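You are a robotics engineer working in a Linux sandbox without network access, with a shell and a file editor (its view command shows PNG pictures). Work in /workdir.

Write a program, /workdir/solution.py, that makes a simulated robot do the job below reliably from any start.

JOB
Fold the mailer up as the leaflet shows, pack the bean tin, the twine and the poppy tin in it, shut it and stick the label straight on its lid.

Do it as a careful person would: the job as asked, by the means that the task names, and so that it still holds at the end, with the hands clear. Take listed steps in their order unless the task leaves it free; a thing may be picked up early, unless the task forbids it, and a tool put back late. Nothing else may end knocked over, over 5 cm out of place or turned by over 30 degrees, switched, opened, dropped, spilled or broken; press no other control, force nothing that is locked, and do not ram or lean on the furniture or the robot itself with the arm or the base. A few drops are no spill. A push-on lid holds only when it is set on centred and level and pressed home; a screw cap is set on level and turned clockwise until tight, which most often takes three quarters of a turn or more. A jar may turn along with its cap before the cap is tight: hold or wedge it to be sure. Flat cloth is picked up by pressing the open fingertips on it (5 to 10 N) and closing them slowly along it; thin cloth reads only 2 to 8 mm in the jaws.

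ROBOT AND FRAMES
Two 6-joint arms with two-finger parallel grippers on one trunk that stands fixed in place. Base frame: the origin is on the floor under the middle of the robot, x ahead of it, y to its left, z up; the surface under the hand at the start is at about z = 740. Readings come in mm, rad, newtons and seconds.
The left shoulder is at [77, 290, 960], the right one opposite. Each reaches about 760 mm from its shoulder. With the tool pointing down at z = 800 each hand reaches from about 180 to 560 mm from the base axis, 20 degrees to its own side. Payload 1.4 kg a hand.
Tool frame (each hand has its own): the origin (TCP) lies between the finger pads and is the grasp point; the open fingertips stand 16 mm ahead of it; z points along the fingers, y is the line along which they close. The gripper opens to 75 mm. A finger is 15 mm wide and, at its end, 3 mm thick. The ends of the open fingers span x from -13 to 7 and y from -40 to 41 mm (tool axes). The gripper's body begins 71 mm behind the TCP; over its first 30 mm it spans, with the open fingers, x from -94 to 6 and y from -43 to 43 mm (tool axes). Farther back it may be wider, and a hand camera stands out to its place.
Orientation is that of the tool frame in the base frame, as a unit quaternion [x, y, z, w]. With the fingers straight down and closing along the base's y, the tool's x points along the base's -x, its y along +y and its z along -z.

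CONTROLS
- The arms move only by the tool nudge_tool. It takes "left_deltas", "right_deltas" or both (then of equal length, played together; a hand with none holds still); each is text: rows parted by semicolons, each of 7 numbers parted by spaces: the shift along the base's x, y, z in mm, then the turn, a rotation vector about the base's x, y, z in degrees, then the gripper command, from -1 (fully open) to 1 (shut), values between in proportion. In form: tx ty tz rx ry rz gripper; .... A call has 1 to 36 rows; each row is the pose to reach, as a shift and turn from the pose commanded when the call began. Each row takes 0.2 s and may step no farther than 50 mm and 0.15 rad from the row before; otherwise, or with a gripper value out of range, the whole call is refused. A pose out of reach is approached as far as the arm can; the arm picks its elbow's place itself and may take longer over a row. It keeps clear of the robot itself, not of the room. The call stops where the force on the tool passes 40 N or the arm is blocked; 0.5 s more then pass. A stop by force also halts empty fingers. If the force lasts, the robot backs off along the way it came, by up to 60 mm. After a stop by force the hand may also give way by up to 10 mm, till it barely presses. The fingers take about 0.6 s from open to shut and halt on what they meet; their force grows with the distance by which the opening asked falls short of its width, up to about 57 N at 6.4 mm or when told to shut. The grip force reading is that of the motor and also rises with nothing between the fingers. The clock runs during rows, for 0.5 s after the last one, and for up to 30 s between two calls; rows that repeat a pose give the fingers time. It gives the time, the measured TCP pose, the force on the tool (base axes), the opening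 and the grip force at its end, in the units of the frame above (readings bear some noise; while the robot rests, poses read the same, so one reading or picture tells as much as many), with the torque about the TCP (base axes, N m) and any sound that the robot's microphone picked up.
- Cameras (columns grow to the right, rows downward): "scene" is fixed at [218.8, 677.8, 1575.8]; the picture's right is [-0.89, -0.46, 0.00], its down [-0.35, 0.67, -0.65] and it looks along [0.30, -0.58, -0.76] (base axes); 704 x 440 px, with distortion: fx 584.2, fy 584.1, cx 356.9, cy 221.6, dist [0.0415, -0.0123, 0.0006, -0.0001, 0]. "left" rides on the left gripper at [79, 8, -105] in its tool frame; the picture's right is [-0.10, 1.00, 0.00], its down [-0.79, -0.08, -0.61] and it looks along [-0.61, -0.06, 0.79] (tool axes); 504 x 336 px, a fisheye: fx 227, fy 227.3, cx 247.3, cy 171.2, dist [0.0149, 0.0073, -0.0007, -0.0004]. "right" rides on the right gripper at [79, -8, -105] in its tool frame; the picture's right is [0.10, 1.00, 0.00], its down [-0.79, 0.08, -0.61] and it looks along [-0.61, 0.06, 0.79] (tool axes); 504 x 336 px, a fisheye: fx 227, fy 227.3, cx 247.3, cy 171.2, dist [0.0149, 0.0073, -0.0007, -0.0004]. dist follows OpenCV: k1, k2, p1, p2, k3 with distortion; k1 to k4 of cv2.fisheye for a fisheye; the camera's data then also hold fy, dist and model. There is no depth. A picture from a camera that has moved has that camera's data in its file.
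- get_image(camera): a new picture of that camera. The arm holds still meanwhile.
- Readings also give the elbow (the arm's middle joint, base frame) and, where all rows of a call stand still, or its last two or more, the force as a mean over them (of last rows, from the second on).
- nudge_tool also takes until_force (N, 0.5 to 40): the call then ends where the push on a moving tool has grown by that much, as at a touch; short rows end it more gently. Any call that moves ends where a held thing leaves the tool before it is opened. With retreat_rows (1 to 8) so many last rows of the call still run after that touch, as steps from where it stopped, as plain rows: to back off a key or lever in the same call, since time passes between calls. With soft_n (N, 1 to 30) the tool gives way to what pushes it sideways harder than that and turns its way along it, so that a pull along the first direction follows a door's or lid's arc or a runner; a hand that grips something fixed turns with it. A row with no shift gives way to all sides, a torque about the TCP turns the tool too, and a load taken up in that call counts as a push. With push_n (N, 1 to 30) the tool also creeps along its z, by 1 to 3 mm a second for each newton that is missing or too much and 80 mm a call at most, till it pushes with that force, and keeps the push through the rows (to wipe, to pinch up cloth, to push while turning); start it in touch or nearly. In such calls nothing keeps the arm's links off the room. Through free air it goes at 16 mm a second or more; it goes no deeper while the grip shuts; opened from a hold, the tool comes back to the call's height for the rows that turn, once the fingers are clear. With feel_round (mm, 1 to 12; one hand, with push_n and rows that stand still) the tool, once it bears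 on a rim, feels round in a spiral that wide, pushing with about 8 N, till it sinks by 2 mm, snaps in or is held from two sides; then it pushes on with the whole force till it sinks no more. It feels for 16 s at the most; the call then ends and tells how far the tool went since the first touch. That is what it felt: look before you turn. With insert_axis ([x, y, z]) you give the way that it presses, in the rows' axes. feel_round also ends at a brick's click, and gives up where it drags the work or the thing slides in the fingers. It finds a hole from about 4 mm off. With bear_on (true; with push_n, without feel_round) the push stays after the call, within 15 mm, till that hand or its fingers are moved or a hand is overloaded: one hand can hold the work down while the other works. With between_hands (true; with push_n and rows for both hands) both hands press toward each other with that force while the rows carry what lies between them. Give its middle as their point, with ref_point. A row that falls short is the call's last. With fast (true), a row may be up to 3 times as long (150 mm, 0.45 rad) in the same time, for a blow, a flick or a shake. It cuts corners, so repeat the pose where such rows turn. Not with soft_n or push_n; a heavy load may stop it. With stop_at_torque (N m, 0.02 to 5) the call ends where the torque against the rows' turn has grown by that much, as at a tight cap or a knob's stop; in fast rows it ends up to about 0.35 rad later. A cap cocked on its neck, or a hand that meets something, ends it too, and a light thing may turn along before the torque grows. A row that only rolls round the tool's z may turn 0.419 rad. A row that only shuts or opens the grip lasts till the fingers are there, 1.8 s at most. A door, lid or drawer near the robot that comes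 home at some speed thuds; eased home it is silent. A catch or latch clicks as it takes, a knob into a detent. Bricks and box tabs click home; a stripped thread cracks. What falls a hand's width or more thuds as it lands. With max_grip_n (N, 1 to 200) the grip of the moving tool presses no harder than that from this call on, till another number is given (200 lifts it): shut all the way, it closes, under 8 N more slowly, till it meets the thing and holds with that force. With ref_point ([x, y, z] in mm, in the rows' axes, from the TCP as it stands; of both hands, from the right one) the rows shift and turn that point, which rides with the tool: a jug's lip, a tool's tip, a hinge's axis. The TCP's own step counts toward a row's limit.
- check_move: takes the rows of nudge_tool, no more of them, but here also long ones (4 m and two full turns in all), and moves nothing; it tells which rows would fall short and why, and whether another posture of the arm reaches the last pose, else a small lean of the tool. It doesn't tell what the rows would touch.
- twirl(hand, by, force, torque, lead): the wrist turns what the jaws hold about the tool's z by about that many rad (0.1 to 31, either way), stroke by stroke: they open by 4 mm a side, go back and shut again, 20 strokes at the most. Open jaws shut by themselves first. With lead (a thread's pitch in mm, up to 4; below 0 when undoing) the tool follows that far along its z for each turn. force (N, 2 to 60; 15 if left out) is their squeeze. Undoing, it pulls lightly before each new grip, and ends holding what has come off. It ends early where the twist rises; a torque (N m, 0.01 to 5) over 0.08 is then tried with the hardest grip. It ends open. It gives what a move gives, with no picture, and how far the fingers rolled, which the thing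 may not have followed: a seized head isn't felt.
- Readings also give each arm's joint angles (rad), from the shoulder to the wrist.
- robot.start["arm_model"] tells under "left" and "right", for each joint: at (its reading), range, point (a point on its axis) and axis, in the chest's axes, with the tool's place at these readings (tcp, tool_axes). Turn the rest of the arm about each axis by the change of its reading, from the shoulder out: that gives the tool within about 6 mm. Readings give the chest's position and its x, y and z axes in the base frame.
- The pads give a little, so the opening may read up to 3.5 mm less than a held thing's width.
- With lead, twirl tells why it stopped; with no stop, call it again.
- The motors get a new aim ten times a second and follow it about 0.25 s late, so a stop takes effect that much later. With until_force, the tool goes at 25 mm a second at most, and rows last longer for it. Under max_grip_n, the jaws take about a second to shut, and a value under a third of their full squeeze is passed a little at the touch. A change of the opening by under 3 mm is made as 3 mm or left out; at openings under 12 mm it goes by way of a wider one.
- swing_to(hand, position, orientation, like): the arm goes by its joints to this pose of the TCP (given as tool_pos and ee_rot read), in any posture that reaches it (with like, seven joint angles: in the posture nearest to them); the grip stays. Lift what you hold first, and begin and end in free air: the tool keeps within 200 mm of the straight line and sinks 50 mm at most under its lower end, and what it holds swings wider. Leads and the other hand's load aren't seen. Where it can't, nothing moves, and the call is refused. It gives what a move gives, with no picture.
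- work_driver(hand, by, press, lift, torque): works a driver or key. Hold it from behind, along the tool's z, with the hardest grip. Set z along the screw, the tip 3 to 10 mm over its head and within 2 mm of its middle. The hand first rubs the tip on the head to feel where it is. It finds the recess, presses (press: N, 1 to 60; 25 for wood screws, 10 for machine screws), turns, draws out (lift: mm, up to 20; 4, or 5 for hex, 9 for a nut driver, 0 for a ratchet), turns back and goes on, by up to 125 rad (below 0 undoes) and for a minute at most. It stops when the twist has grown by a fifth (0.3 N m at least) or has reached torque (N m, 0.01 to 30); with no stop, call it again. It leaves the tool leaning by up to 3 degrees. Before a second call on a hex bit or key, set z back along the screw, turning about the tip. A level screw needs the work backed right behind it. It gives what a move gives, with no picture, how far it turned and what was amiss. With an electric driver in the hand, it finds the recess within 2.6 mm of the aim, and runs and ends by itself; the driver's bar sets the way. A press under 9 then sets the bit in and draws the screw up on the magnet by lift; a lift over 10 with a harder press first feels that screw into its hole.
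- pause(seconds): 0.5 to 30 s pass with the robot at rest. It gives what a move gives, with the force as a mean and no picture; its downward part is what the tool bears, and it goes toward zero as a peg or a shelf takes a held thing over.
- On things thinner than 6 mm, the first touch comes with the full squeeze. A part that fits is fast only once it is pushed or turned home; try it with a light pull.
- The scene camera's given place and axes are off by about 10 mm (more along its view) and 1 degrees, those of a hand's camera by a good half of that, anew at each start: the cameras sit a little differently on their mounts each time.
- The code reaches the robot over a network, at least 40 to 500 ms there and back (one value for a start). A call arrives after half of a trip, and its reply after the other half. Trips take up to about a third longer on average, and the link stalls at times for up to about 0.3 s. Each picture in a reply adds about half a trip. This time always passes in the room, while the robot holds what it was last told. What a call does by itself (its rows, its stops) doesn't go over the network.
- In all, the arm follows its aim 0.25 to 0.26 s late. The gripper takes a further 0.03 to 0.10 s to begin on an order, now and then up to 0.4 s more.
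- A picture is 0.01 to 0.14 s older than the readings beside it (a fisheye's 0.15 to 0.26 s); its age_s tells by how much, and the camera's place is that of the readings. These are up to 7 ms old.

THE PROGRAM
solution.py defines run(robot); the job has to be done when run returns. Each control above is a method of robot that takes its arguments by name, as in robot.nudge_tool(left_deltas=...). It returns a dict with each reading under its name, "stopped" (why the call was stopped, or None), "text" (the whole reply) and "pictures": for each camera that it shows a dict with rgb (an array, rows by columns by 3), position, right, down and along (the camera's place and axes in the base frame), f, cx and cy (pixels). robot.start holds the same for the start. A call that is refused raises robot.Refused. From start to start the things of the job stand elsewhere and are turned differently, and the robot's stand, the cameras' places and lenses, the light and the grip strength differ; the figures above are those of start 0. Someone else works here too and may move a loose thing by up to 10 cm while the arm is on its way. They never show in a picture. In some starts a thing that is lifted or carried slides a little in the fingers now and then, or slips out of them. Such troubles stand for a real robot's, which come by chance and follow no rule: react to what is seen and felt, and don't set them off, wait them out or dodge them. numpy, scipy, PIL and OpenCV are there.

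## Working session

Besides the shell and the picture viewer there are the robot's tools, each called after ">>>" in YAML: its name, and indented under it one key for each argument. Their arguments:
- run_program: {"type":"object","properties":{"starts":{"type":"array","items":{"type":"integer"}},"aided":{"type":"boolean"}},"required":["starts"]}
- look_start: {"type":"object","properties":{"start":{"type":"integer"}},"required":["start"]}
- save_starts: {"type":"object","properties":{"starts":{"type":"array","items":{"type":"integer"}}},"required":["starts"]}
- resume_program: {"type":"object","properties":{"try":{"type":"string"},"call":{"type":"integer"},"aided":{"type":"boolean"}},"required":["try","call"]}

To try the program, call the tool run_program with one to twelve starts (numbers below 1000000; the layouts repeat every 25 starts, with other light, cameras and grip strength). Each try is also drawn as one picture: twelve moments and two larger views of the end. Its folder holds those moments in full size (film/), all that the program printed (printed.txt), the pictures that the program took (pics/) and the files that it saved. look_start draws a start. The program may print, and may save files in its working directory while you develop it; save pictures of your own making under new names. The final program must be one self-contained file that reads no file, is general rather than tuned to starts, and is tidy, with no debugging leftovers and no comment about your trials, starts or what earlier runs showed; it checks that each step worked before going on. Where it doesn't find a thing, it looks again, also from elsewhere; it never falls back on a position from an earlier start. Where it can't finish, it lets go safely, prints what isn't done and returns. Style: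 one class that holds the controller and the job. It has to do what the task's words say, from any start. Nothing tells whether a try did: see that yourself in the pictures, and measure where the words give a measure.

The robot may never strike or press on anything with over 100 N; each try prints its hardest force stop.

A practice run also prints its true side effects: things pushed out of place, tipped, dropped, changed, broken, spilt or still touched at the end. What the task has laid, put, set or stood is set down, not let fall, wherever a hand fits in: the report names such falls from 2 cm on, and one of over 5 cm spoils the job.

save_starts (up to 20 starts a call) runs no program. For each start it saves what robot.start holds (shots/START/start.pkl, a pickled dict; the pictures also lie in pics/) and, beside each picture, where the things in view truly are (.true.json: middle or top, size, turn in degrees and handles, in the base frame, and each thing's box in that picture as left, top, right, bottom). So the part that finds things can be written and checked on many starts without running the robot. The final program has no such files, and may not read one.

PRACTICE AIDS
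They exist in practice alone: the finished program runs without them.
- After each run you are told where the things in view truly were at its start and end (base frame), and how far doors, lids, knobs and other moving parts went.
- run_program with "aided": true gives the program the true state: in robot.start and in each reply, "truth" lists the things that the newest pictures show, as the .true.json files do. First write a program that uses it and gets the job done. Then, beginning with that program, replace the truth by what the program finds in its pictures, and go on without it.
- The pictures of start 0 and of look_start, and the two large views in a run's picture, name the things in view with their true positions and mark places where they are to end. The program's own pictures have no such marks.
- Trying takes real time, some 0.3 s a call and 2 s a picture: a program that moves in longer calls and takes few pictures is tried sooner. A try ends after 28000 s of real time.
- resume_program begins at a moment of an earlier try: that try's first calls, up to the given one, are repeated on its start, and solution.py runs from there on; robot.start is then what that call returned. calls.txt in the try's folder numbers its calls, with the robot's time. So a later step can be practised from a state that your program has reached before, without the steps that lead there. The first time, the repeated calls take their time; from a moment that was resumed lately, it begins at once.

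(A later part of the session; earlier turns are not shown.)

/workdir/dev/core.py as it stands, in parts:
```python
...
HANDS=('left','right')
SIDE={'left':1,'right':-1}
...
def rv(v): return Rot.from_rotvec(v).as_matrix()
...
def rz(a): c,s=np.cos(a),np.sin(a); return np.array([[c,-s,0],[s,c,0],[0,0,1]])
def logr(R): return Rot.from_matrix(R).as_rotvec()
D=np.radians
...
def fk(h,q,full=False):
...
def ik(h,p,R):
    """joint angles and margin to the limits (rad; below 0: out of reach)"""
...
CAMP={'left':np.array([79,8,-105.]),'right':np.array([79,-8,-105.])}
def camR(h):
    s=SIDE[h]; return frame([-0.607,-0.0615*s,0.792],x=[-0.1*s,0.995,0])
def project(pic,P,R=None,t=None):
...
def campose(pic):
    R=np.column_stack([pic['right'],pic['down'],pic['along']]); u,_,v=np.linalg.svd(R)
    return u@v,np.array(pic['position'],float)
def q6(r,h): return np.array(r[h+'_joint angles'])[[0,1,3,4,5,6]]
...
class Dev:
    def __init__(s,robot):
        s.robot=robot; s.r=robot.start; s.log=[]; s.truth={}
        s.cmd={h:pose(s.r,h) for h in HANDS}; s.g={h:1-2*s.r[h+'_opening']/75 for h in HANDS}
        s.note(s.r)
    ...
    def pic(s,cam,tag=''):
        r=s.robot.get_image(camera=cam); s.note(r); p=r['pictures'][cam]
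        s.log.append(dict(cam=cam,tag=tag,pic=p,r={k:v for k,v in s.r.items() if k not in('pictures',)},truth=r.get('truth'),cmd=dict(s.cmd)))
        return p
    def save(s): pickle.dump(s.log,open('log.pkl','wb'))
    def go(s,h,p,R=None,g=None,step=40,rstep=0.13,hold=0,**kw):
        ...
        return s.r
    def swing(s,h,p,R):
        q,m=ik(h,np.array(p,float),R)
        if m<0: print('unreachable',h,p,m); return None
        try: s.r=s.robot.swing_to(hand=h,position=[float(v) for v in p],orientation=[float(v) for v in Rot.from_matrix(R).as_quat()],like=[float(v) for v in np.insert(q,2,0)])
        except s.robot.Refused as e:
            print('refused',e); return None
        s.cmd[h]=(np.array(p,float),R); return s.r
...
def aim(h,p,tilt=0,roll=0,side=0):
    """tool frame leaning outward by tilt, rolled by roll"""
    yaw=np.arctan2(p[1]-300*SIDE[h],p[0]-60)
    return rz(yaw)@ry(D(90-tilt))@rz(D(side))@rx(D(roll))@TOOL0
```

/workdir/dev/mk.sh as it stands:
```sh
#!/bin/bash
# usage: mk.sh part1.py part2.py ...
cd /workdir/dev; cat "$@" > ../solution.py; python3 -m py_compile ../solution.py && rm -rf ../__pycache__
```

>>> run_program:
  starts: [0]
  aided: true

```text
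start 0: the program ran to its end; ended at 83 s after 55 calls; force stops 1, the hardest at 47 N; side effects: none; picture: runs/003_start0/film.png
truly, at the start (base frame, mm): mailer middle [453.0, 92.0, 741.0], turned -62.0 degrees; bean tin middle [424.0, -198.0, 748.0], turned 145.0 degrees; mailer inside top [456.0, 94.0, 743.0], turned -62.0 degrees; twine middle [483.0, -294.0, 749.0], turned -147.0 degrees; poppy tin middle [308.0, -147.0, 748.0], turned -114.0 degrees; label middle [602.0, 398.0, 815.0], turned -117.0 degrees; mailer left front ear middle [309.0, 154.0, 741.0], turned to -0.0 degrees (shut 90.0, open 0.0); mailer front wall middle [367.0, 46.0, 741.0], turned to 0.0 degrees (shut 90.0, open 0.0); mailer left outer wall middle [389.0, 211.0, 741.0], turned to 0.0 degrees (shut 90.0, open 0.0); mailer left wall top middle [370.0, 246.0, 741.0], turned to 0.0 degrees (shut 90.0, open 0.0); mailer left inner wall middle [351.0, 281.0, 741.0], turned to 0.0 degrees (shut 90.0, open 0.0); mailer left back ear middle [480.0, 246.0, 741.0], turned to 0.0 degrees (shut 90.0, open 0.0); mailer right front ear middle [426.0, -62.0, 741.0], turned to -0.0 degrees (shut 90.0, open 0.0); mailer back wall middle [539.0, 139.0, 741.0], turned to -0.0 degrees (shut 90.0, open 0.0); mailer right outer wall middle [517.0, -27.0, 741.0], turned to 0.0 degrees (shut 90.0, open 0.0); mailer right wall top middle [536.0, -62.0, 741.0], turned to 0.0 degrees (shut 90.0, open 0.0)
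truly, at the end (base frame, mm): mailer middle [458.0, 87.0, 742.0], turned -61.0 degrees; bean tin middle [424.0, -198.0, 748.0], turned 145.0 degrees; mailer inside top [462.0, 89.0, 743.0], turned -61.0 degrees; twine middle [483.0, -294.0, 749.0], turned -147.0 degrees; poppy tin middle [308.0, -147.0, 748.0], turned -114.0 degrees; label middle [602.0, 398.0, 815.0], turned -117.0 degrees; mailer right front ear middle [432.0, -67.0, 742.0], turned to 0.0 degrees (shut 90.0, open 0.0); scrap tray middle [525.0, 590.0, 752.0], turned -90.0 degrees; mailer front wall middle [372.0, 40.0, 742.0], turned to 0.0 degrees (shut 90.0, open 0.0); mailer right wall top middle [542.0, -66.0, 742.0], turned to 0.0 degrees (shut 90.0, open 0.0); mailer right outer wall middle [523.0, -31.0, 742.0], turned to -0.0 degrees (shut 90.0, open 0.0); mailer left inner wall middle [355.0, 275.0, 742.0], turned to 0.2 degrees (shut 90.0, open 0.0); mailer right inner wall middle [561.0, -101.0, 742.0], turned to 0.0 degrees (shut 90.0, open 0.0); mailer left wall top middle [374.0, 240.0, 742.0], turned to -0.1 degrees (shut 90.0, open 0.0); label feeder middle [636.0, 381.0, 777.0], turned -117.0 degrees; mailer left back ear middle [484.0, 241.0, 742.0], turned to 0.0 degrees (shut 90.0, open 0.0)
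truly, parts that move: mailer left front ear turns from 90 (shut) to 0 (open) degrees: -0 at the start, -0 to -0 on the way, 0 at the end; mailer front wall turns from 90 (shut) to 0 (open) degrees: 0 at the start, 0 to 0 on the way, 0 at the end; mailer left outer wall turns from 90 (shut) to 0 (open) degrees: 0 at the start, 0 to 0 on the way, 0 at the end; mailer left wall top turns from 90 (shut) to 0 (open) degrees: 0 at the start, -0.1 to 0 on the way, -0.1 at the end; mailer left inner wall turns from 90 (shut) to 0 (open) degrees: 0 at the start, 0 to 0.3 on the way, 0.2 at the end; mailer left back ear turns from 90 (shut) to 0 (open) degrees: 0 at the start, 0 to 0 on the way, 0 at the end; mailer right front ear turns from 90 (shut) to 0 (open) degrees: -0 at the start, -0 to -0 on the way, 0 at the end; mailer back wall turns from 90 (shut) to 0 (open) degrees: -0 at the start, -0 to -0 on the way, -0 at the end
 -90 [ -3.1  -8.4 -13.2] [  0.8   3.2 148.8] [11.8, 10.6, -2.0]
   >> None ['right hand out of reach, approached as far as the arm can: row 1 (row 1: joint 6 at its end (1 is at the shoulder); short by 4.0 mm and 0.122 rad)', 'stops so far: 1, the hardest at 47 N']
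right [420, 50, 800] 30 0 [-43.3  41.3 -14.2] [   5.9   33.5 -112.2] [9.0, 8.3, -3.2]
   >> None ['right hand out of reach, approached as far as the arm can: row 1 (row 1: joint 6 at its end (1 is at the shoulder); short by 1.0 mm and 0.105 rad)', 'stops so far: 1, the hardest at 47 N']
right [420, 50, 800] 50 80 [-44.7  41.5 -14.1] [-24.5  46.6 -32.8] [10.7, 10.0, -1.5]
   >> None ["right hand out of reach, approached as far as the arm can: row 17 (row 17: the arm would meet the robot's body; short by 0.0 mm and 0.087 rad)", 'stops so far: 1, the hardest at 47 N']
right [420, 50, 800] 50 -80 [-36.9  53.4  13.9] [ 65.1  -5.5 -63.4] [0.9, 0.9, 4.4]
skip right [330, 150, 800] -10 0
   >> None ['right hand out of reach, approached as far as the arm can: row 9 (row 9: joint 4 at its end (1 is at the shoulder); short by 4.0 mm and 0.07 rad)', 'stops so far: 1, the hardest at 47 N']
right [480, -50, 800] 25 0 [-56.7  85.6  12. ] [-13.6 -22.7 -62.4] [-7.0, -12.5, 1.2]
skip right [580, 170, 810] 35 0
skip right [640, -50, 950] 40 0
skip right [700, -30, 950] 50 0
   >> None ['right hand out of reach, approached as far as the arm can: row 2 (row 2: joint 4 at its end (1 is at the shoulder); short by 36.0 mm and 0.087 rad)', 'stops so far: 1, the hardest at 47 N']
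   >> None ['right hand out of reach, approached as far as the arm can: row 7 (row 7: joint 6 at its end (1 is at the shoulder); short by 36.0 mm and 0.122 rad)', 'stops so far: 1, the hardest at 47 N']
{'name': 'mailer right lid wing', 'centre': [684.0, 81.0, 742.0], 'handles': [[708.0, 61.0, 742.0]], 'moves': 'turns', 'axis': [-0.88, -0.48, 0.0], 'pivot': [669.0, 104.0, 741.0], 'now': 0.0, 'shut_open': [90.0, 0.0]} ['mailer', 'bean tin', 'mailer inside', 'twine', 'poppy tin', 'label', 'mailer left front ear', 'mailer front wall', 'mailer left outer wall', 'mailer left wall top', 'mailer left inner wall', 'mailer left back ear', 'mailer right front ear', 'mailer back wall', 'mailer right outer wall', 'mailer right wall top', 'new foam ring', 'scrap tray', 'mailer right back ear', 'mailer right inner wall', 'mailer lid', 'mailer left lid wing', 'mailer right lid wing', 'mailer tuck flap', 'label feeder']
```

```bash
cd /workdir; cut -c1-260 runs/003_start0/printed.txt | head -34; cd dev; python3 -c "
from core import *
L=pickle.load(open('../runs/003_start0/log.pkl','rb'))
ims=[l['pic']['rgb'][...,::-1] for l in L if l['cam']=='left']
print(len(ims))
cv2.imwrite('../pics/a.png',np.vstack([np.hstack(ims[i*3:i*3+3]) for i in range(4)]))
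cv2.imwrite('../pics/b.png',cv2.resize(ims[-1],None,fx=2.5,fy=2.5,interpolation=cv2.INTER_CUBIC))
for n in ['mailer tuck flap','mailer lid']:
  for l in L:
    t=[t for t in l['truth'] if t['name']==n]
    if t: print(t); break
"
```

```text
left [400, 100, 900] 0 0 [-1.  -0.9  2.7] [-1.2 -0.6  1.1] [-10.1, 5.7, -2.0]
left [450, 0, 880] 20 30 [ 0.1  3.4 11.7] [-1.  -0.1  1.4] [-1.5, 3.0, 1.1]
left [450, 0, 880] 20 -40 [-2.6  1.1 -5.3] [ 1.6  0.1 -1.2] [4.8, -4.6, 0.8]
left [560, 150, 900] 20 0 [ 0.4 -2.   8.8] [-1.2 -1.4  1.2] [-15.9, 4.8, -3.2]
left [500, 100, 800] 10 0 [ 2.9 -0.4 12.9] [-0.8 -0.7  0.8] [2.0, -0.8, 2.8]
left [380, 100, 800] 0 40 [-3.1  3.5 -8.9] [0.6 1.7 1.4] [7.9, -4.5, -2.1]
left [380, 100, 800] 0 -40 [-5.7 -1.  -7.8] [ 0.3  1.7 -1.5] [6.5, -4.2, -3.3]
left [380, 100, 800] 0 90 [-1.4  5.1 -9. ] [0.6 1.5 2. ] [7.3, -4.6, -1.5]
unreachable left [380. 100. 800.] -1.01178926025601
   >> None ['left hand out of reach, approached as far as the arm can: row 6 (row 6: joint 6 at its end (1 is at the shoulder); short by 1.0 mm and 0.157 rad)']
left [380, 100, 800] 0 -90 [-3.7  1.1 -8.1] [  2.4  -0.2 147.4] [7.5, -5.5, -2.6]
   >> None ['left hand out of reach, approached as far as the arm can: row 1 (row 1: joint 6 at its end (1 is at the shoulder); short by 5.0 mm and 0.122 rad)']
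left [420, 50, 800] 30 0 [-44.1  51.1  -8.4] [  34.8   -1.5 -117.5] [5.7, -3.6, -2.3]
   >> None ['left hand out of reach, approached as far as the arm can: row 1 (row 1: joint 6 at its end (1 is at the shoulder); short by 1.0 mm and 0.105 rad)']
left [420, 50, 800] 50 80 [-45.   50.6  -8.9] [ 42.7  30.5 -38.1] [6.1, -3.8, -2.1]
   >> stopped in row 19 (left hand): the force on the tool passed its limit at 47 N (the readings are from after the stop); the commanded pose is now the measured one ['left hand out of reach, approached as far as the arm can: row 18 (row 18: joint 4 at its en
left [420, 50, 800] 50 -80 [-4.7 61.8 28.3] [ 18.  -72.4 -62.6] [-2.5, -3.1, 1.1]
   >> None ['left hand out of reach, approached as far as the arm can: row 11 (row 11: joint 4 at its end (1 is at the shoulder); short by 10.0 mm and 0.14 rad)', 'stops so far: 1, the hardest at 47 N']
left [330, 150, 800] -10 0 [14.3 36.9 21.7] [-60.   10.9 -64.5] [-8.2, 1.8, 1.1]
   >> None ['left hand out of reach, approached as far as the arm can: row 7 (row 7: joint 4 at its end (1 is at the shoulder); short by 34.0 mm and 0.087 rad)', 'stops so far: 1, the hardest at 47 N']
left [480, -50, 800] 25 0 [19.3 58.5 24.5] [-16.4  -9.2 -86.2] [-17.4, 5.2, -1.8]
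   >> None ['stops so far: 1, the hardest at 47 N']
left [580, 170, 810] 35 0 [-9.2 71.  20.9] [ -1.6 -12.8 -86.1] [-1.7, -1.0, 1.5]
skip left [640, -50, 950] 40 0
skip left [700, -30, 950] 50 0
   >> None ['left hand out of reach, approached as far as the arm can: row 3 (row 3: joint 4 at its end (1 is at the shoulder); short by 37.0 mm and 0.105 rad)', 'stops so far: 1, the hardest at 47 N']
   >> None ['stops so far: 1, the hardest at 47 N']
   >> None ['stops so far: 1, the hardest at 47 N']
right [400, -100, 900] 0 0 [-8.1  1.8  3.4] [ 0.9 -0.2 -1.5] [-9.3, -6.4, -3.0]
   >> None ['stops so far: 1, the hardest at 47 N']
right [450, 0, 880] 20 -30 [-6.4 -2.9 10. ] [ 0.5  0.5 -2.1] [-6.1, -4.7, 0.4]
   >> None ['stops so far: 1, the hardest at 47 N']
right [450, 0, 880] 20 40 [-5.3  0.4 -0.1] [-1.4  0.1  0.6] [5.3, 4.8, 1.9]
skip right [560, 150, 900] 20 0
15
[{'name': 'mailer tuck flap', 'centre': [705.0, 229.0, 741.0], 'handles': [[728.0, 241.0, 741.0]], 'moves': 'turns', 'axis': [0.48, -0.88, 0.0], 'pivot': [676.0, 213.0, 741.0], 'now': -0.0, 'shut_open': [90.0, 0.0]}]
[{'name': 'mailer lid', 'centre': [624.0, 185.0, 741.0], 'moves': 'turns', 'axis': [0.48, -0.88, 0.0], 'pivot': [571.0, 156.0, 741.0], 'now': -0.0, 'shut_open': [90.0, 0.0]}]
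```

View /workdir/pics/a.png

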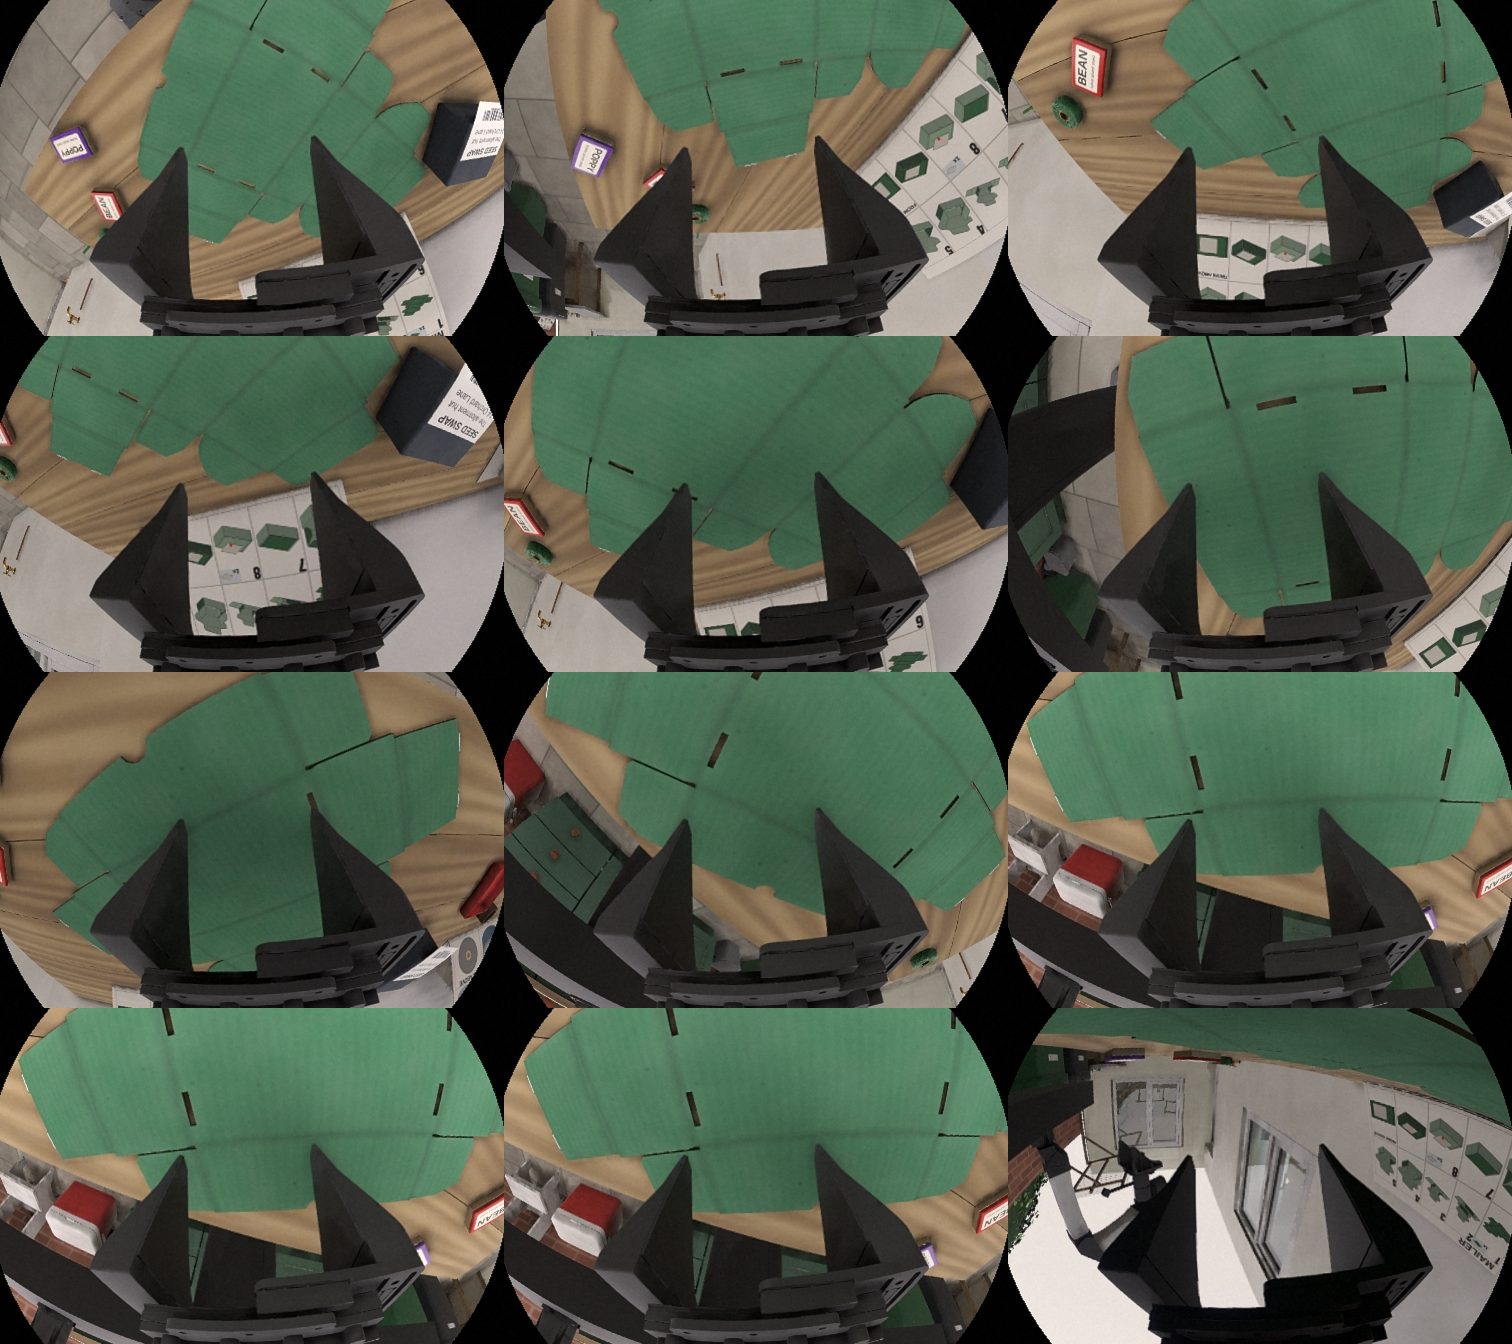

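```bash
cd /workdir/dev; cat > t1.py <<'EOF'
from core import *
L=pickle.load(open('../runs/003_start0/log.pkl','rb'))
def mpose(T):
    T={t['name']:t for t in T}
    return T
th=D(28.4); c=np.array([453,92,743.])
xs=np.arange(-170,350,0.5); ys=np.arange(280,-280,-0.5)
X,Y=np.meshgrid(xs,ys); P=np.stack([X,Y,0*X],-1)@rz(th).T+c
out=[]
for i in (0,1):
    p=L[i]['pic']; uv=project(p,P).astype(np.float32)
    im=cv2.remap(p['rgb'][...,::-1].copy(),uv[...,0],uv[...,1],cv2.INTER_CUBIC)
    for x in range(-150,350,50):
        cv2.line(im,(int((x+170)*2),0),(int((x+170)*2),15),(0,0,255),1); cv2.putText(im,str(x),(int((x+170)*2),28),0,0.4,(0,0,255))
    for y in range(-250,280,50):
        cv2.line(im,(0,int((280-y)*2)),(15,int((280-y)*2)),(0,0,255),1); cv2.putText(im,str(y),(16,int((280-y)*2)),0,0.4,(0,0,255))
    out.append(im)
cv2.imwrite('../pics/a.png',cv2.resize(np.hstack(out),None,fx=0.75,fy=0.75,interpolation=cv2.INTER_AREA))
EOF
python3 t1.py
```

```text
(no output)
```

View /workdir/pics/a.png

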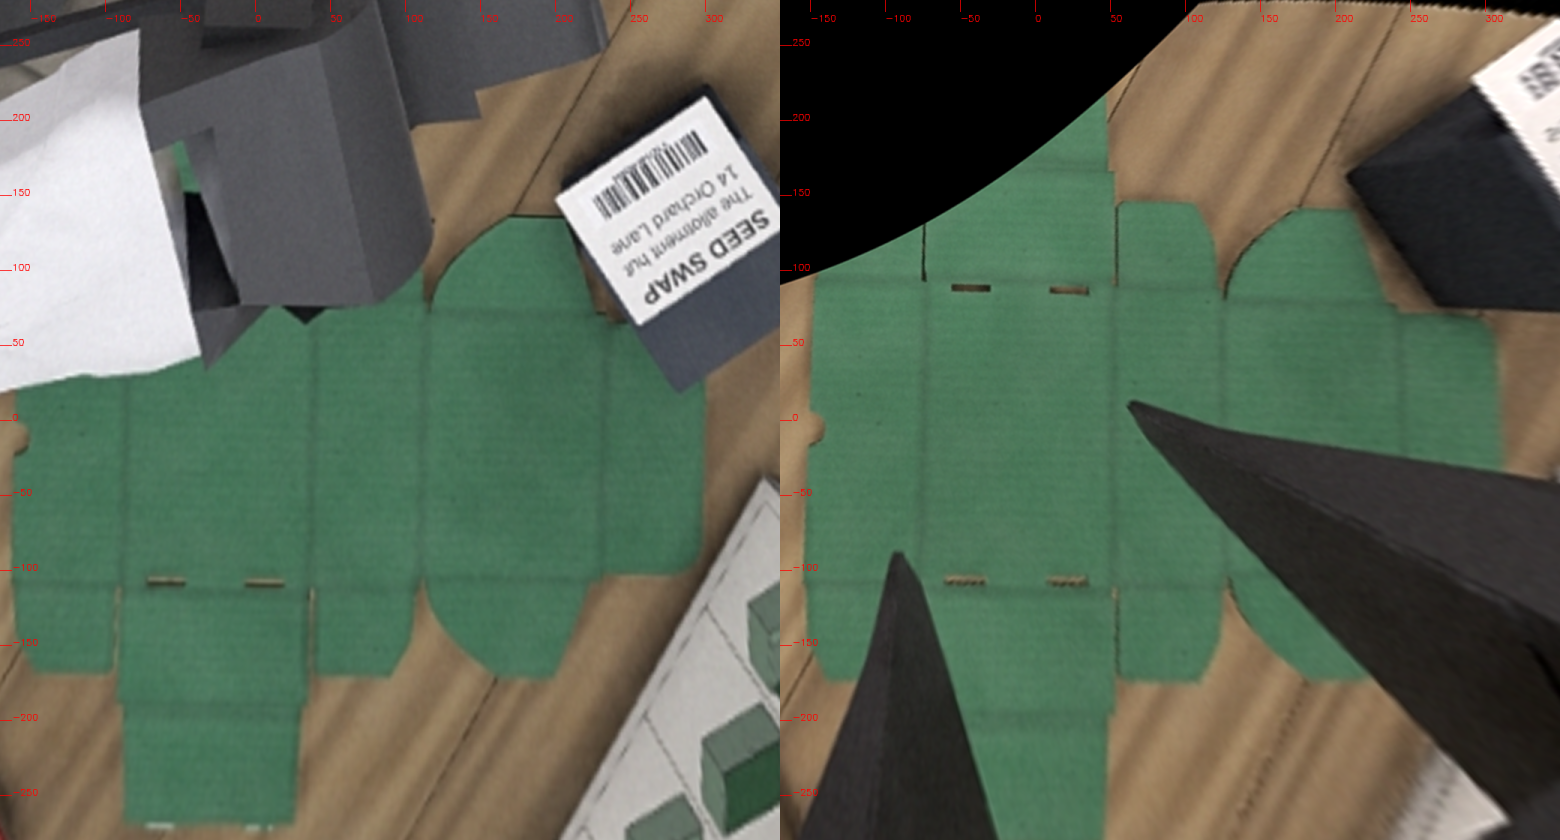

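```bash
cd /workdir/dev; cat > flat.py <<'EOF'
HALF=[(-124,0),(-126.5,7),(-134.5,11),(-134.5,95),(-133,96),(-131,125),(-120,152),(-68,152),(-64.5,147),(-64.5,100),(-62,100),(-62,172),(-57.5,178),(-57.5,249),(57.5,249),(57.5,178),(62,172),(62,100),(64.5,100),(64.5,147),(68,152),(120,152),(131,125),(133,96),(137,90),(143,112),(160,134),(185,150),(220,150),(245,88),(254,87),(256,84),(305,84),(316,79),(320,68),(320,0)]
def outline_samples(half,step=4.):
    poly=np.array(list(half)+[(x,-y) for x,y in half[-2:0:-1]],float)
    P=[];N=[]
    for a,b in zip(poly,np.roll(poly,-1,0)):
        L=np.linalg.norm(b-a); n=int(L//step)
        if n<2: continue
        t=(b-a)/L
        for k in range(n):
            P.append(a+(b-a)*(k+.5)/n); N.append([-t[1],t[0]])
    P=np.array(P);N=np.array(N)
    keep=~((np.abs(np.abs(P[:,0])-63)<3)&(np.abs(P[:,1])<156))
    return poly,np.c_[P,0*P[:,0]][keep],np.c_[N,0*N[:,0]][keep]
def logratio(rgb):
    f=cv2.GaussianBlur(rgb.astype(np.float32),(0,0),0.7)+6
    return np.log(f[...,1]/f[...,0]),f
def sample(img,uv):
    return cv2.remap(img,uv[...,0].astype(np.float32),uv[...,1].astype(np.float32),cv2.INTER_LINEAR,borderMode=cv2.BORDER_CONSTANT,borderValue=0)
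def edge_search(pic,R,t,P,N,reach,feat):
    lr,gr=feat
    u=project(pic,P,R,t); T=np.cross(N,[0,0,1.]); tg=project(pic,P+T*.5,R,t)-u; n=np.c_[-tg[:,1],tg[:,0]]; n/=np.linalg.norm(n,axis=1)[:,None]+1e-9
    n*=np.sign(((project(pic,P+N*.5,R,t)-u)*n).sum(1))[:,None]
    s=np.arange(-reach-3,reach+3.01,.5); uv=u[:,None]+s[None,:,None]*n[:,None]
    a=sample(lr,uv); g=sample(gr,uv)
    k=6; inn=a[:,:-2*k]; out=a[:,2*k:]; d=(g[:,k-2:-k-2]-g[:,k+2:g.shape[1]-k+2])
    ok=(inn>0.2)&(out<-0.06)
    d=np.where(ok,d,0); d2=d*(1-0.3*np.abs(s[k:-k])/reach); j=d2.argmax(1); i=np.arange(len(j))
    good=(d[i,j]>0)&(j>0)&(j<d.shape[1]-1); j=np.clip(j,1,d.shape[1]-2)
    dd=(g[:,k-2:-k-2]-g[:,k+2:g.shape[1]-k+2])
    l,c,r=dd[i,j-1],dd[i,j],dd[i,j+1]; off=np.clip(0.5*(l-r)/(l-2*c+r-1e-9),-1,1)
    q=u+(s[k:-k][j]+off*.5)[:,None]*n
    return q,n,good
def feats(pic):
    lr,f=logratio(pic['rgb']); return lr,f[...,1]-f[...,0]
def fit_flat(pic,R,t,P,N,reaches=(25,25,15,15,8,8,4,4,3,3),prior=(30,0.1)):
    feat=feats(pic); R0,t0=R,t; x=np.zeros(6)
    f=lambda x:project(pic,P,rv(x[3:])@R0,t0+x[:3])
    for reach in reaches:
        q,n,good=edge_search(pic,rv(x[3:])@R0,t0+x[:3],P,N,reach,feat)
        for _ in range(3):
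            u=f(x); e=((q-u)*n).sum(1); h=np.array([.1]*3+[1e-4]*3)
            J=np.column_stack([((f(x+np.eye(6)[k]*h[k])-u)*n).sum(1)/h[k] for k in range(6)])
            w=good/(1+(e/(reach/4))**2); W=np.diag([1/prior[0]**2]*3+[1/prior[1]**2]*3)*(reach/3)**2*4
            H=J.T@(J*w[:,None])+W; x+=np.linalg.solve(H,J.T@(w*e)-W@x)
    inl=good&(np.abs(e)<1.5)
    return rv(x[3:])@R0,t0+x[:3],dict(n=int(inl.sum()),rms=float(np.sqrt((e[inl]**2).mean())) if inl.any() else 9,H=H,q=q,nn=n,inl=inl,good=good,e=e)
EOF
cat > t2.py <<'EOF'
from core import *
exec(open('flat.py').read())
def truth_pose(T):
    T={t['name']:t for t in T}; m=T['mailer']; return rz(D(m['yaw']+90)),np.array([*m['centre'][:2],743.])
items=[]
for s in range(12):
    S=pickle.load(open(f'../shots/{s}/start.pkl','rb'))
    T=sum([json.load(open(f'../shots/{s}/pics/000_{c}.true.json'))['things'] for c in('scene','left','right')],[])
    for c in ('scene','left','right'): items.append((f'{s}{c}',S['pictures'][c],truth_pose(T)))
L=pickle.load(open('../runs/003_start0/log.pkl','rb'))
for i,l in enumerate(L):
    if i in (1,2,3,4,5,6,7,8,9,16,17,18,19,20,21): items.append((f'L{i}',l['pic'],(rz(D(28.4)),np.array([453,92,743.]))))
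poly,P,N=outline_samples(HALF)
xs=np.arange(-150,335,1/3); ys=np.arange(265,-265,-1/3)
X,Y=np.meshgrid(xs,ys); G=np.stack([X,Y,0*X],-1)
acc=np.zeros(X.shape+(3,),np.float32); wacc=np.zeros(X.shape,np.float32)+1e-6
res=[]
for name,pic,(Rm,c) in items:
    R,t=campose(pic); R=Rm.T@R; t=Rm.T@(t-c)
    R2,t2,info=fit_flat(pic,R,t,P,N)
    print(name,info['n'],round(info['rms'],2),t2-t,np.degrees(logr(R2@R.T)),end=' | ' if len(res)%2==0 else '\n'); res.append((name,pic,R2,t2,info))
    if info['n']>150:
        uv=project(pic,G,R2,t2); im=sample(pic['rgb'].astype(np.float32),uv); lr=np.log((im[...,1]+6)/(im[...,0]+6))
        m=cv2.morphologyEx(((lr>0.25)|(lr<-0.1)).astype(np.uint8),cv2.MORPH_CLOSE,np.ones((21,21))); m=cv2.erode(m,np.ones((11,11)))
        scale=pic['f']/np.linalg.norm(G-t2,axis=-1)*t2[2]/np.linalg.norm(G-t2,axis=-1)
        w=(m*scale**3).astype(np.float32); g=np.median(im[lr>0.3][:,1])
        acc+=im*w[...,None]*120/g; wacc+=w
acc+=acc[::-1]; wacc+=wacc[::-1]
im=(acc/wacc[...,None]).clip(0,255).astype(np.uint8)[...,::-1].copy()
np.save('mosaic.npy',im); pickle.dump(res,open('fits.pkl','wb'))
for x,y in HALF: cv2.circle(im,(int((x+150)*3),int((265-y)*3)),2,(0,0,255),-1)
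for x in range(-150,335,10):
    for y in range(0,265,10): cv2.circle(im,(int((x+150)*3),int((265-y)*3)),1 if x%50==0 and y%50==0 else 0,(255,255,255),-1)
cv2.imwrite('../pics/a.png',im[:840])
EOF
time python3 t2.py
```

```text
0scene 351 0.57 [ 0.7 -2.  -3.1] [ 0.6 -0.8  1. ] | 0left 303 0.46 [11.  -7.9 -7.1] [ 3.7 -1.2  0.7]
0right 334 0.4 [ 3.7  1.5 -1.7] [ 0.7 -1.4 -0.2] | 1scene 408 0.53 [  2.9  -9.5 -19.6] [ 0.8 -0.5 -0.2]
1left 297 0.53 [12.2 17.1 -0.5] [ 3.3  1.3 -3.1] | 1right 317 0.34 [1.7 1.7 1.5] [ 0.3 -1.3 -4. ]
2scene 365 0.55 [ 0.  17.3 19.8] [-0.3  0.7 -0.8] | 2left 329 0.47 [5.8 8.2 2.3] [ 0.2  0.1 -3.3]
2right 372 0.5 [-5.9  6.5 -7. ] [ 0.6 -5.  -1.3] | 3scene 355 0.51 [6.5 4.6 4.8] [ 0.   0.5 -1.4]
3left 330 0.55 [  4.3   3.5 -16.9] [ 3.2  1.1 -0.4] | 3right 333 0.49 [-8.3  6.  -9.7] [ 0.8 -1.3 -2.7]
4scene 333 0.53 [ 6.4  8.5 -3.6] [-1.2 -0.3 -0.4] | 4left 327 0.56 [ 6.7 -3.2 -5.1] [1.8 0.7 3.2]
4right 323 0.43 [ 6.6 -1.8 -0. ] [0.3 1.9 1.3] | 5scene 309 0.57 [2.7 4.7 1.4] [ 1.1 -0.5  0.1]
5left 316 0.6 [  5.6   0.9 -12.6] [ 2.5 -0.8 -1.7] | 5right 285 0.49 [2.9 1.9 6.4] [-0.1  0.8  0.2]
6scene 336 0.57 [10.5 11.9  2.3] [-1.3 -0.4 -0.8] | 6left 319 0.4 [-3.2  4.3  7.6] [-2.6 -1.5  1.1]
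6right 325 0.36 [-13.6  13.6   1.9] [-1.4 -0.1 -1.6] | 7scene 302 0.52 [-0.2  6.6 -6.2] [ 0.6  0.4 -0.5]
7left 295 0.46 [  0.2  -1.5 -13.3] [-1.  -1.1 -1.2] | 7right 344 0.3 [-8.3 -3.9 -3.6] [ 2.1 -2.8 -0.6]
8scene 351 0.54 [4.6 4.3 7.2] [-0.2  0.   0.2] | 8left 326 0.49 [-5.4 -8.2  0.6] [ 0.1 -0.6  4.4]
8right 239 0.45 [-15.1   3.3   0.2] [-1.4 -2.1 -2. ] | 9scene 268 0.57 [ -5.9 -12.7 -18.7] [-0.8  0.6  0.4]
9left 325 0.59 [ 6.5  5.3 -1. ] [ 3.5  1.3 -0.5] | 9right 267 0.52 [-1.5 -8.2 -0.7] [0.2 0.2 3.1]
10scene 0 9 [0. 0. 0.] [0. 0. 0.] | 10left 243 0.48 [-9.6  6.  -2.8] [ 0.5 -2.3  1. ]
10right 283 0.5 [-15.4   2.5   3.3] [ 1.3 -4.9  1.6] | 11scene 298 0.58 [ 8.  12.5  6.1] [ 0.6  0.8 -1.5]
11left 313 0.52 [-15.3  -4.2   5.1] [-1.6 -2.6 -0.2] | 11right 286 0.36 [11.  -2.9  4.2] [2.3 2.  4.4]
L1 272 0.56 [  5.8 -10.8  -5.5] [ 2.9 -1.1  1.5] | L2 214 0.6 [ 4.2 -9.8 -0.7] [ 3.7 -0.   1.8]
L3 242 0.62 [ 8.7 -8.3 -8.2] [ 3.8 -0.8  1.5] | L4 219 0.65 [ -2.9 -11.9  -5.9] [ 2.8 -0.1  2.8]
L5 219 0.68 [ 6.1 -7.9 -3.7] [3.3 0.  1.7] | L6 134 0.45 [  1.3 -10.1  -3.6] [ 3.5 -1.   1.2]
L7 207 0.48 [ 9.7 -8.8 -9.2] [ 3.8 -0.8  0.5] | L8 162 0.51 [-2.3 -1.1 -6.4] [ 3.  -0.8  1.7]
L9 148 0.53 [  0.1   3.  -10.7] [3.4 0.  1.5] | L16 309 0.44 [ 2.8 10.8 -2.8] [ 0.8 -1.1 -0.5]
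L17 298 0.53 [ 1.4 11.   0.3] [ 0.7 -0.2 -0. ] | L18 275 0.59 [ 0.7  5.7 -0.3] [ 0.4 -1.   0.5]
L19 193 0.48 [-0.1 -0.6 -3.4] [ 0.5 -1.1  0.2] | L20 134 0.46 [-2.  -4.5 -0.1] [ 0.9 -1.1 -0.2]
L21 136 0.45 [-2.7 -5.  -1.3] [ 0.8 -1.  -0.4] | 
real	0m14.656s
user	0m12.941s
sys	0m2.278s
```

View /workdir/pics/a.png

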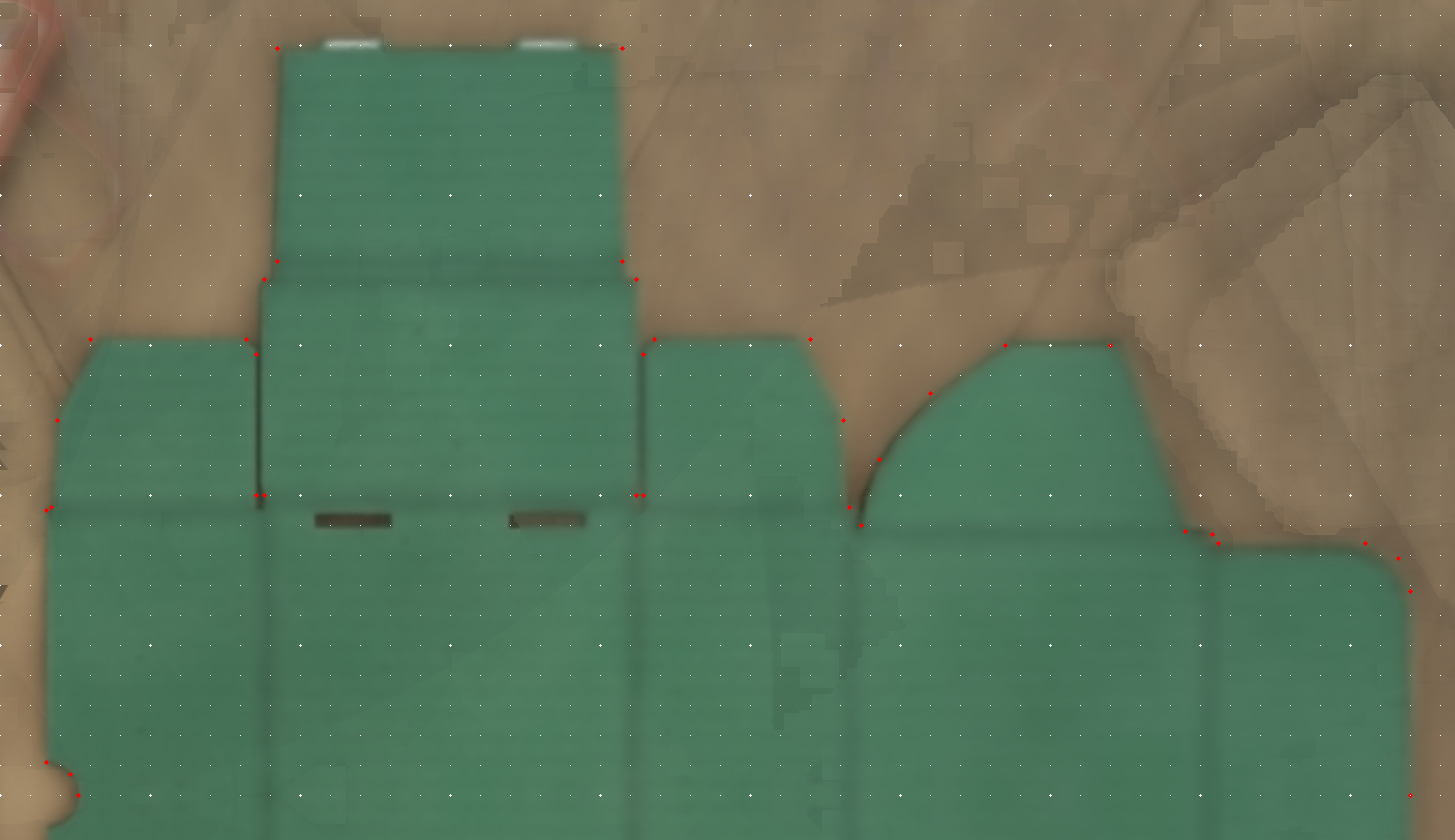

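```bash
cd /workdir/dev; python3 - <<'EOF'
s=open('flat.py').read().split('\n')
s[0]="HALF=[(-123.8,0),(-126.8,7.3),(-134.3,10.6),(-134.3,95),(-133,96),(-131,128),(-118,153),(-67.5,153.3),(-65,150),(-65,100),(-62,100),(-62,172),(-58.7,173),(-58.5,178.5),(-56,249),(56,249),(58.5,178.5),(58.7,173),(62,172),(62,100),(65,100),(65,150),(67.5,153.3),(118,153),(131,128),(133,96),(137,88),(143,110),(160,132.5),(187,150.6),(223,150.6),(245,88),(254,87),(256,83),(305,82.3),(315.5,78),(319.7,68),(319.7,0)]"
open('flat.py','w').write('\n'.join(s))
s=open('core.py').read()
s=s.replace("    def swing(s","""    def rows(s,h,poses,g=None):
        p0,R0=s.cmd[h]
        return ';'.join(' '.join('%.2f'%v for v in [*(p-p0),*np.degrees(logr(R@R0.T)),np.clip(s.g[h],-1,1)]) for p,R in poses)
    def goq(s,h,q,hold=1,n=None,g=None,**kw):
        if g is not None: s.g[h]=g
        q0,_=ik(h,*s.cmd[h])
        if n is None:
            P=[fk(h,q0+(q-q0)*k/20) for k in range(21)]
            n=int(20*max(max(np.linalg.norm(a[0]-b[0])/45,np.linalg.norm(logr(a[1]@b[1].T))/0.14) for a,b in zip(P,P[1:])))+1
        if n+hold>36:
            s.goq(h,(q+q0)/2,0); return s.goq(h,q,hold)
        P=[fk(h,q0+(q-q0)*k/n) for k in list(range(1,n+1))+[n]*hold]
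        s.r=s.robot.nudge_tool(**{h+'_deltas':s.rows(h,P)},**kw); s.cmd[h]=P[-1]
        ex=[l for l in s.r['text'].split('\\n') if not l.startswith(('time','left_','right_','chest','left joints','right joints','stops so'))]
        if ex or s.r['stopped']: print('   >>',s.r['stopped'],ex)
        s.moves.append((h,q,q6(s.r,h),s.r[h+'_force'],s.r[h+'_moment']))
        return s.r
    def swing(s""").replace("s.log=[];","s.log=[]; s.moves=[];").replace("pickle.dump(s.log,open('log.pkl','wb'))","pickle.dump(s.log,open('log.pkl','wb')); pickle.dump(s.moves,open('moves.pkl','wb'))").replace("cmd=dict(s.cmd))","cmd=dict(s.cmd),nm=len(s.moves))")
open('core.py','w').write(s)
EOF
cat > e3.py <<'EOF'
def run(robot):
    d=Dev(robot)
    m=d.truth['mailer']; c=np.array(m['centre']); Rm=rz(D(m['yaw']+90))
    park={h:ik(h,np.array([200,560*SIDE[h],1000.]),aim(h,[200,560*SIDE[h],1000.]))[0] for h in HANDS}
    for h in HANDS:
        d.swing(h,*fk(h,park[h]))
    d.pic('scene','clear')
    rng=np.random.default_rng(1)
    for h in HANDS:
        s=SIDE[h]
        d.goq(h,ik(h,np.array([330,200*s,950.]),aim(h,[330,200*s,950.]))[0])
        k=0
        while k<26:
            p=c+Rm@[rng.uniform(-60,140),rng.uniform(-110,110),rng.uniform(70,190)]
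            R=aim(h,p,rng.uniform(-8,40),rng.uniform(-105,105),rng.uniform(-35,35))
            q,mg=ik(h,p,R)
            cam=p+R@CAMP[h]; al=(R@camR(h))[:,2]
            if mg<0.08 or al[2]>-0.6 or cam[2]<860 or cam[0]<220: continue
            look=Rm.T@(cam+al*(743-cam[2])/al[2]-c)
            if abs(look[1])>130 or not -60<look[0]<220: continue
            q0=ik(h,*d.cmd[h])[0]
            if min(min(fk(h,q0+(q-q0)*a)[0][2],(lambda p,R:(p+R@CAMP[h])[2]-30)(*fk(h,q0+(q-q0)*a))) for a in np.linspace(0,1,12))<795: continue
            d.goq(h,q); d.pic(h); k+=1
            if k%5==0:
                q2=q+rng.uniform(-0.07,0.07,6); d.goq(h,q2); d.pic(h)
        q=ik(h,np.array([380,120*s,880.]),aim(h,[380,120*s,880.],10))[0]
        d.goq(h,q)
        for g in (1,0,-1):
            d.goq(h,q,g=g,hold=4); d.pic(h,'g')
        for a in [1,2,3,4,5,6,5,4,3,2,1,0,-1,-2,-3,-2,-1,0,1,2,3]:
            d.goq(h,q+a*0.012*np.array([1,1,-1,1,1,1]),hold=0)
        d.goq(h,ik(h,np.array([330,200*s,950.]),aim(h,[330,200*s,950.]))[0])
        d.goq(h,park[h])
    d.save()
    print('.\n'*1500)
EOF
./mk.sh core.py e3.py
```

```text
(no output)
```

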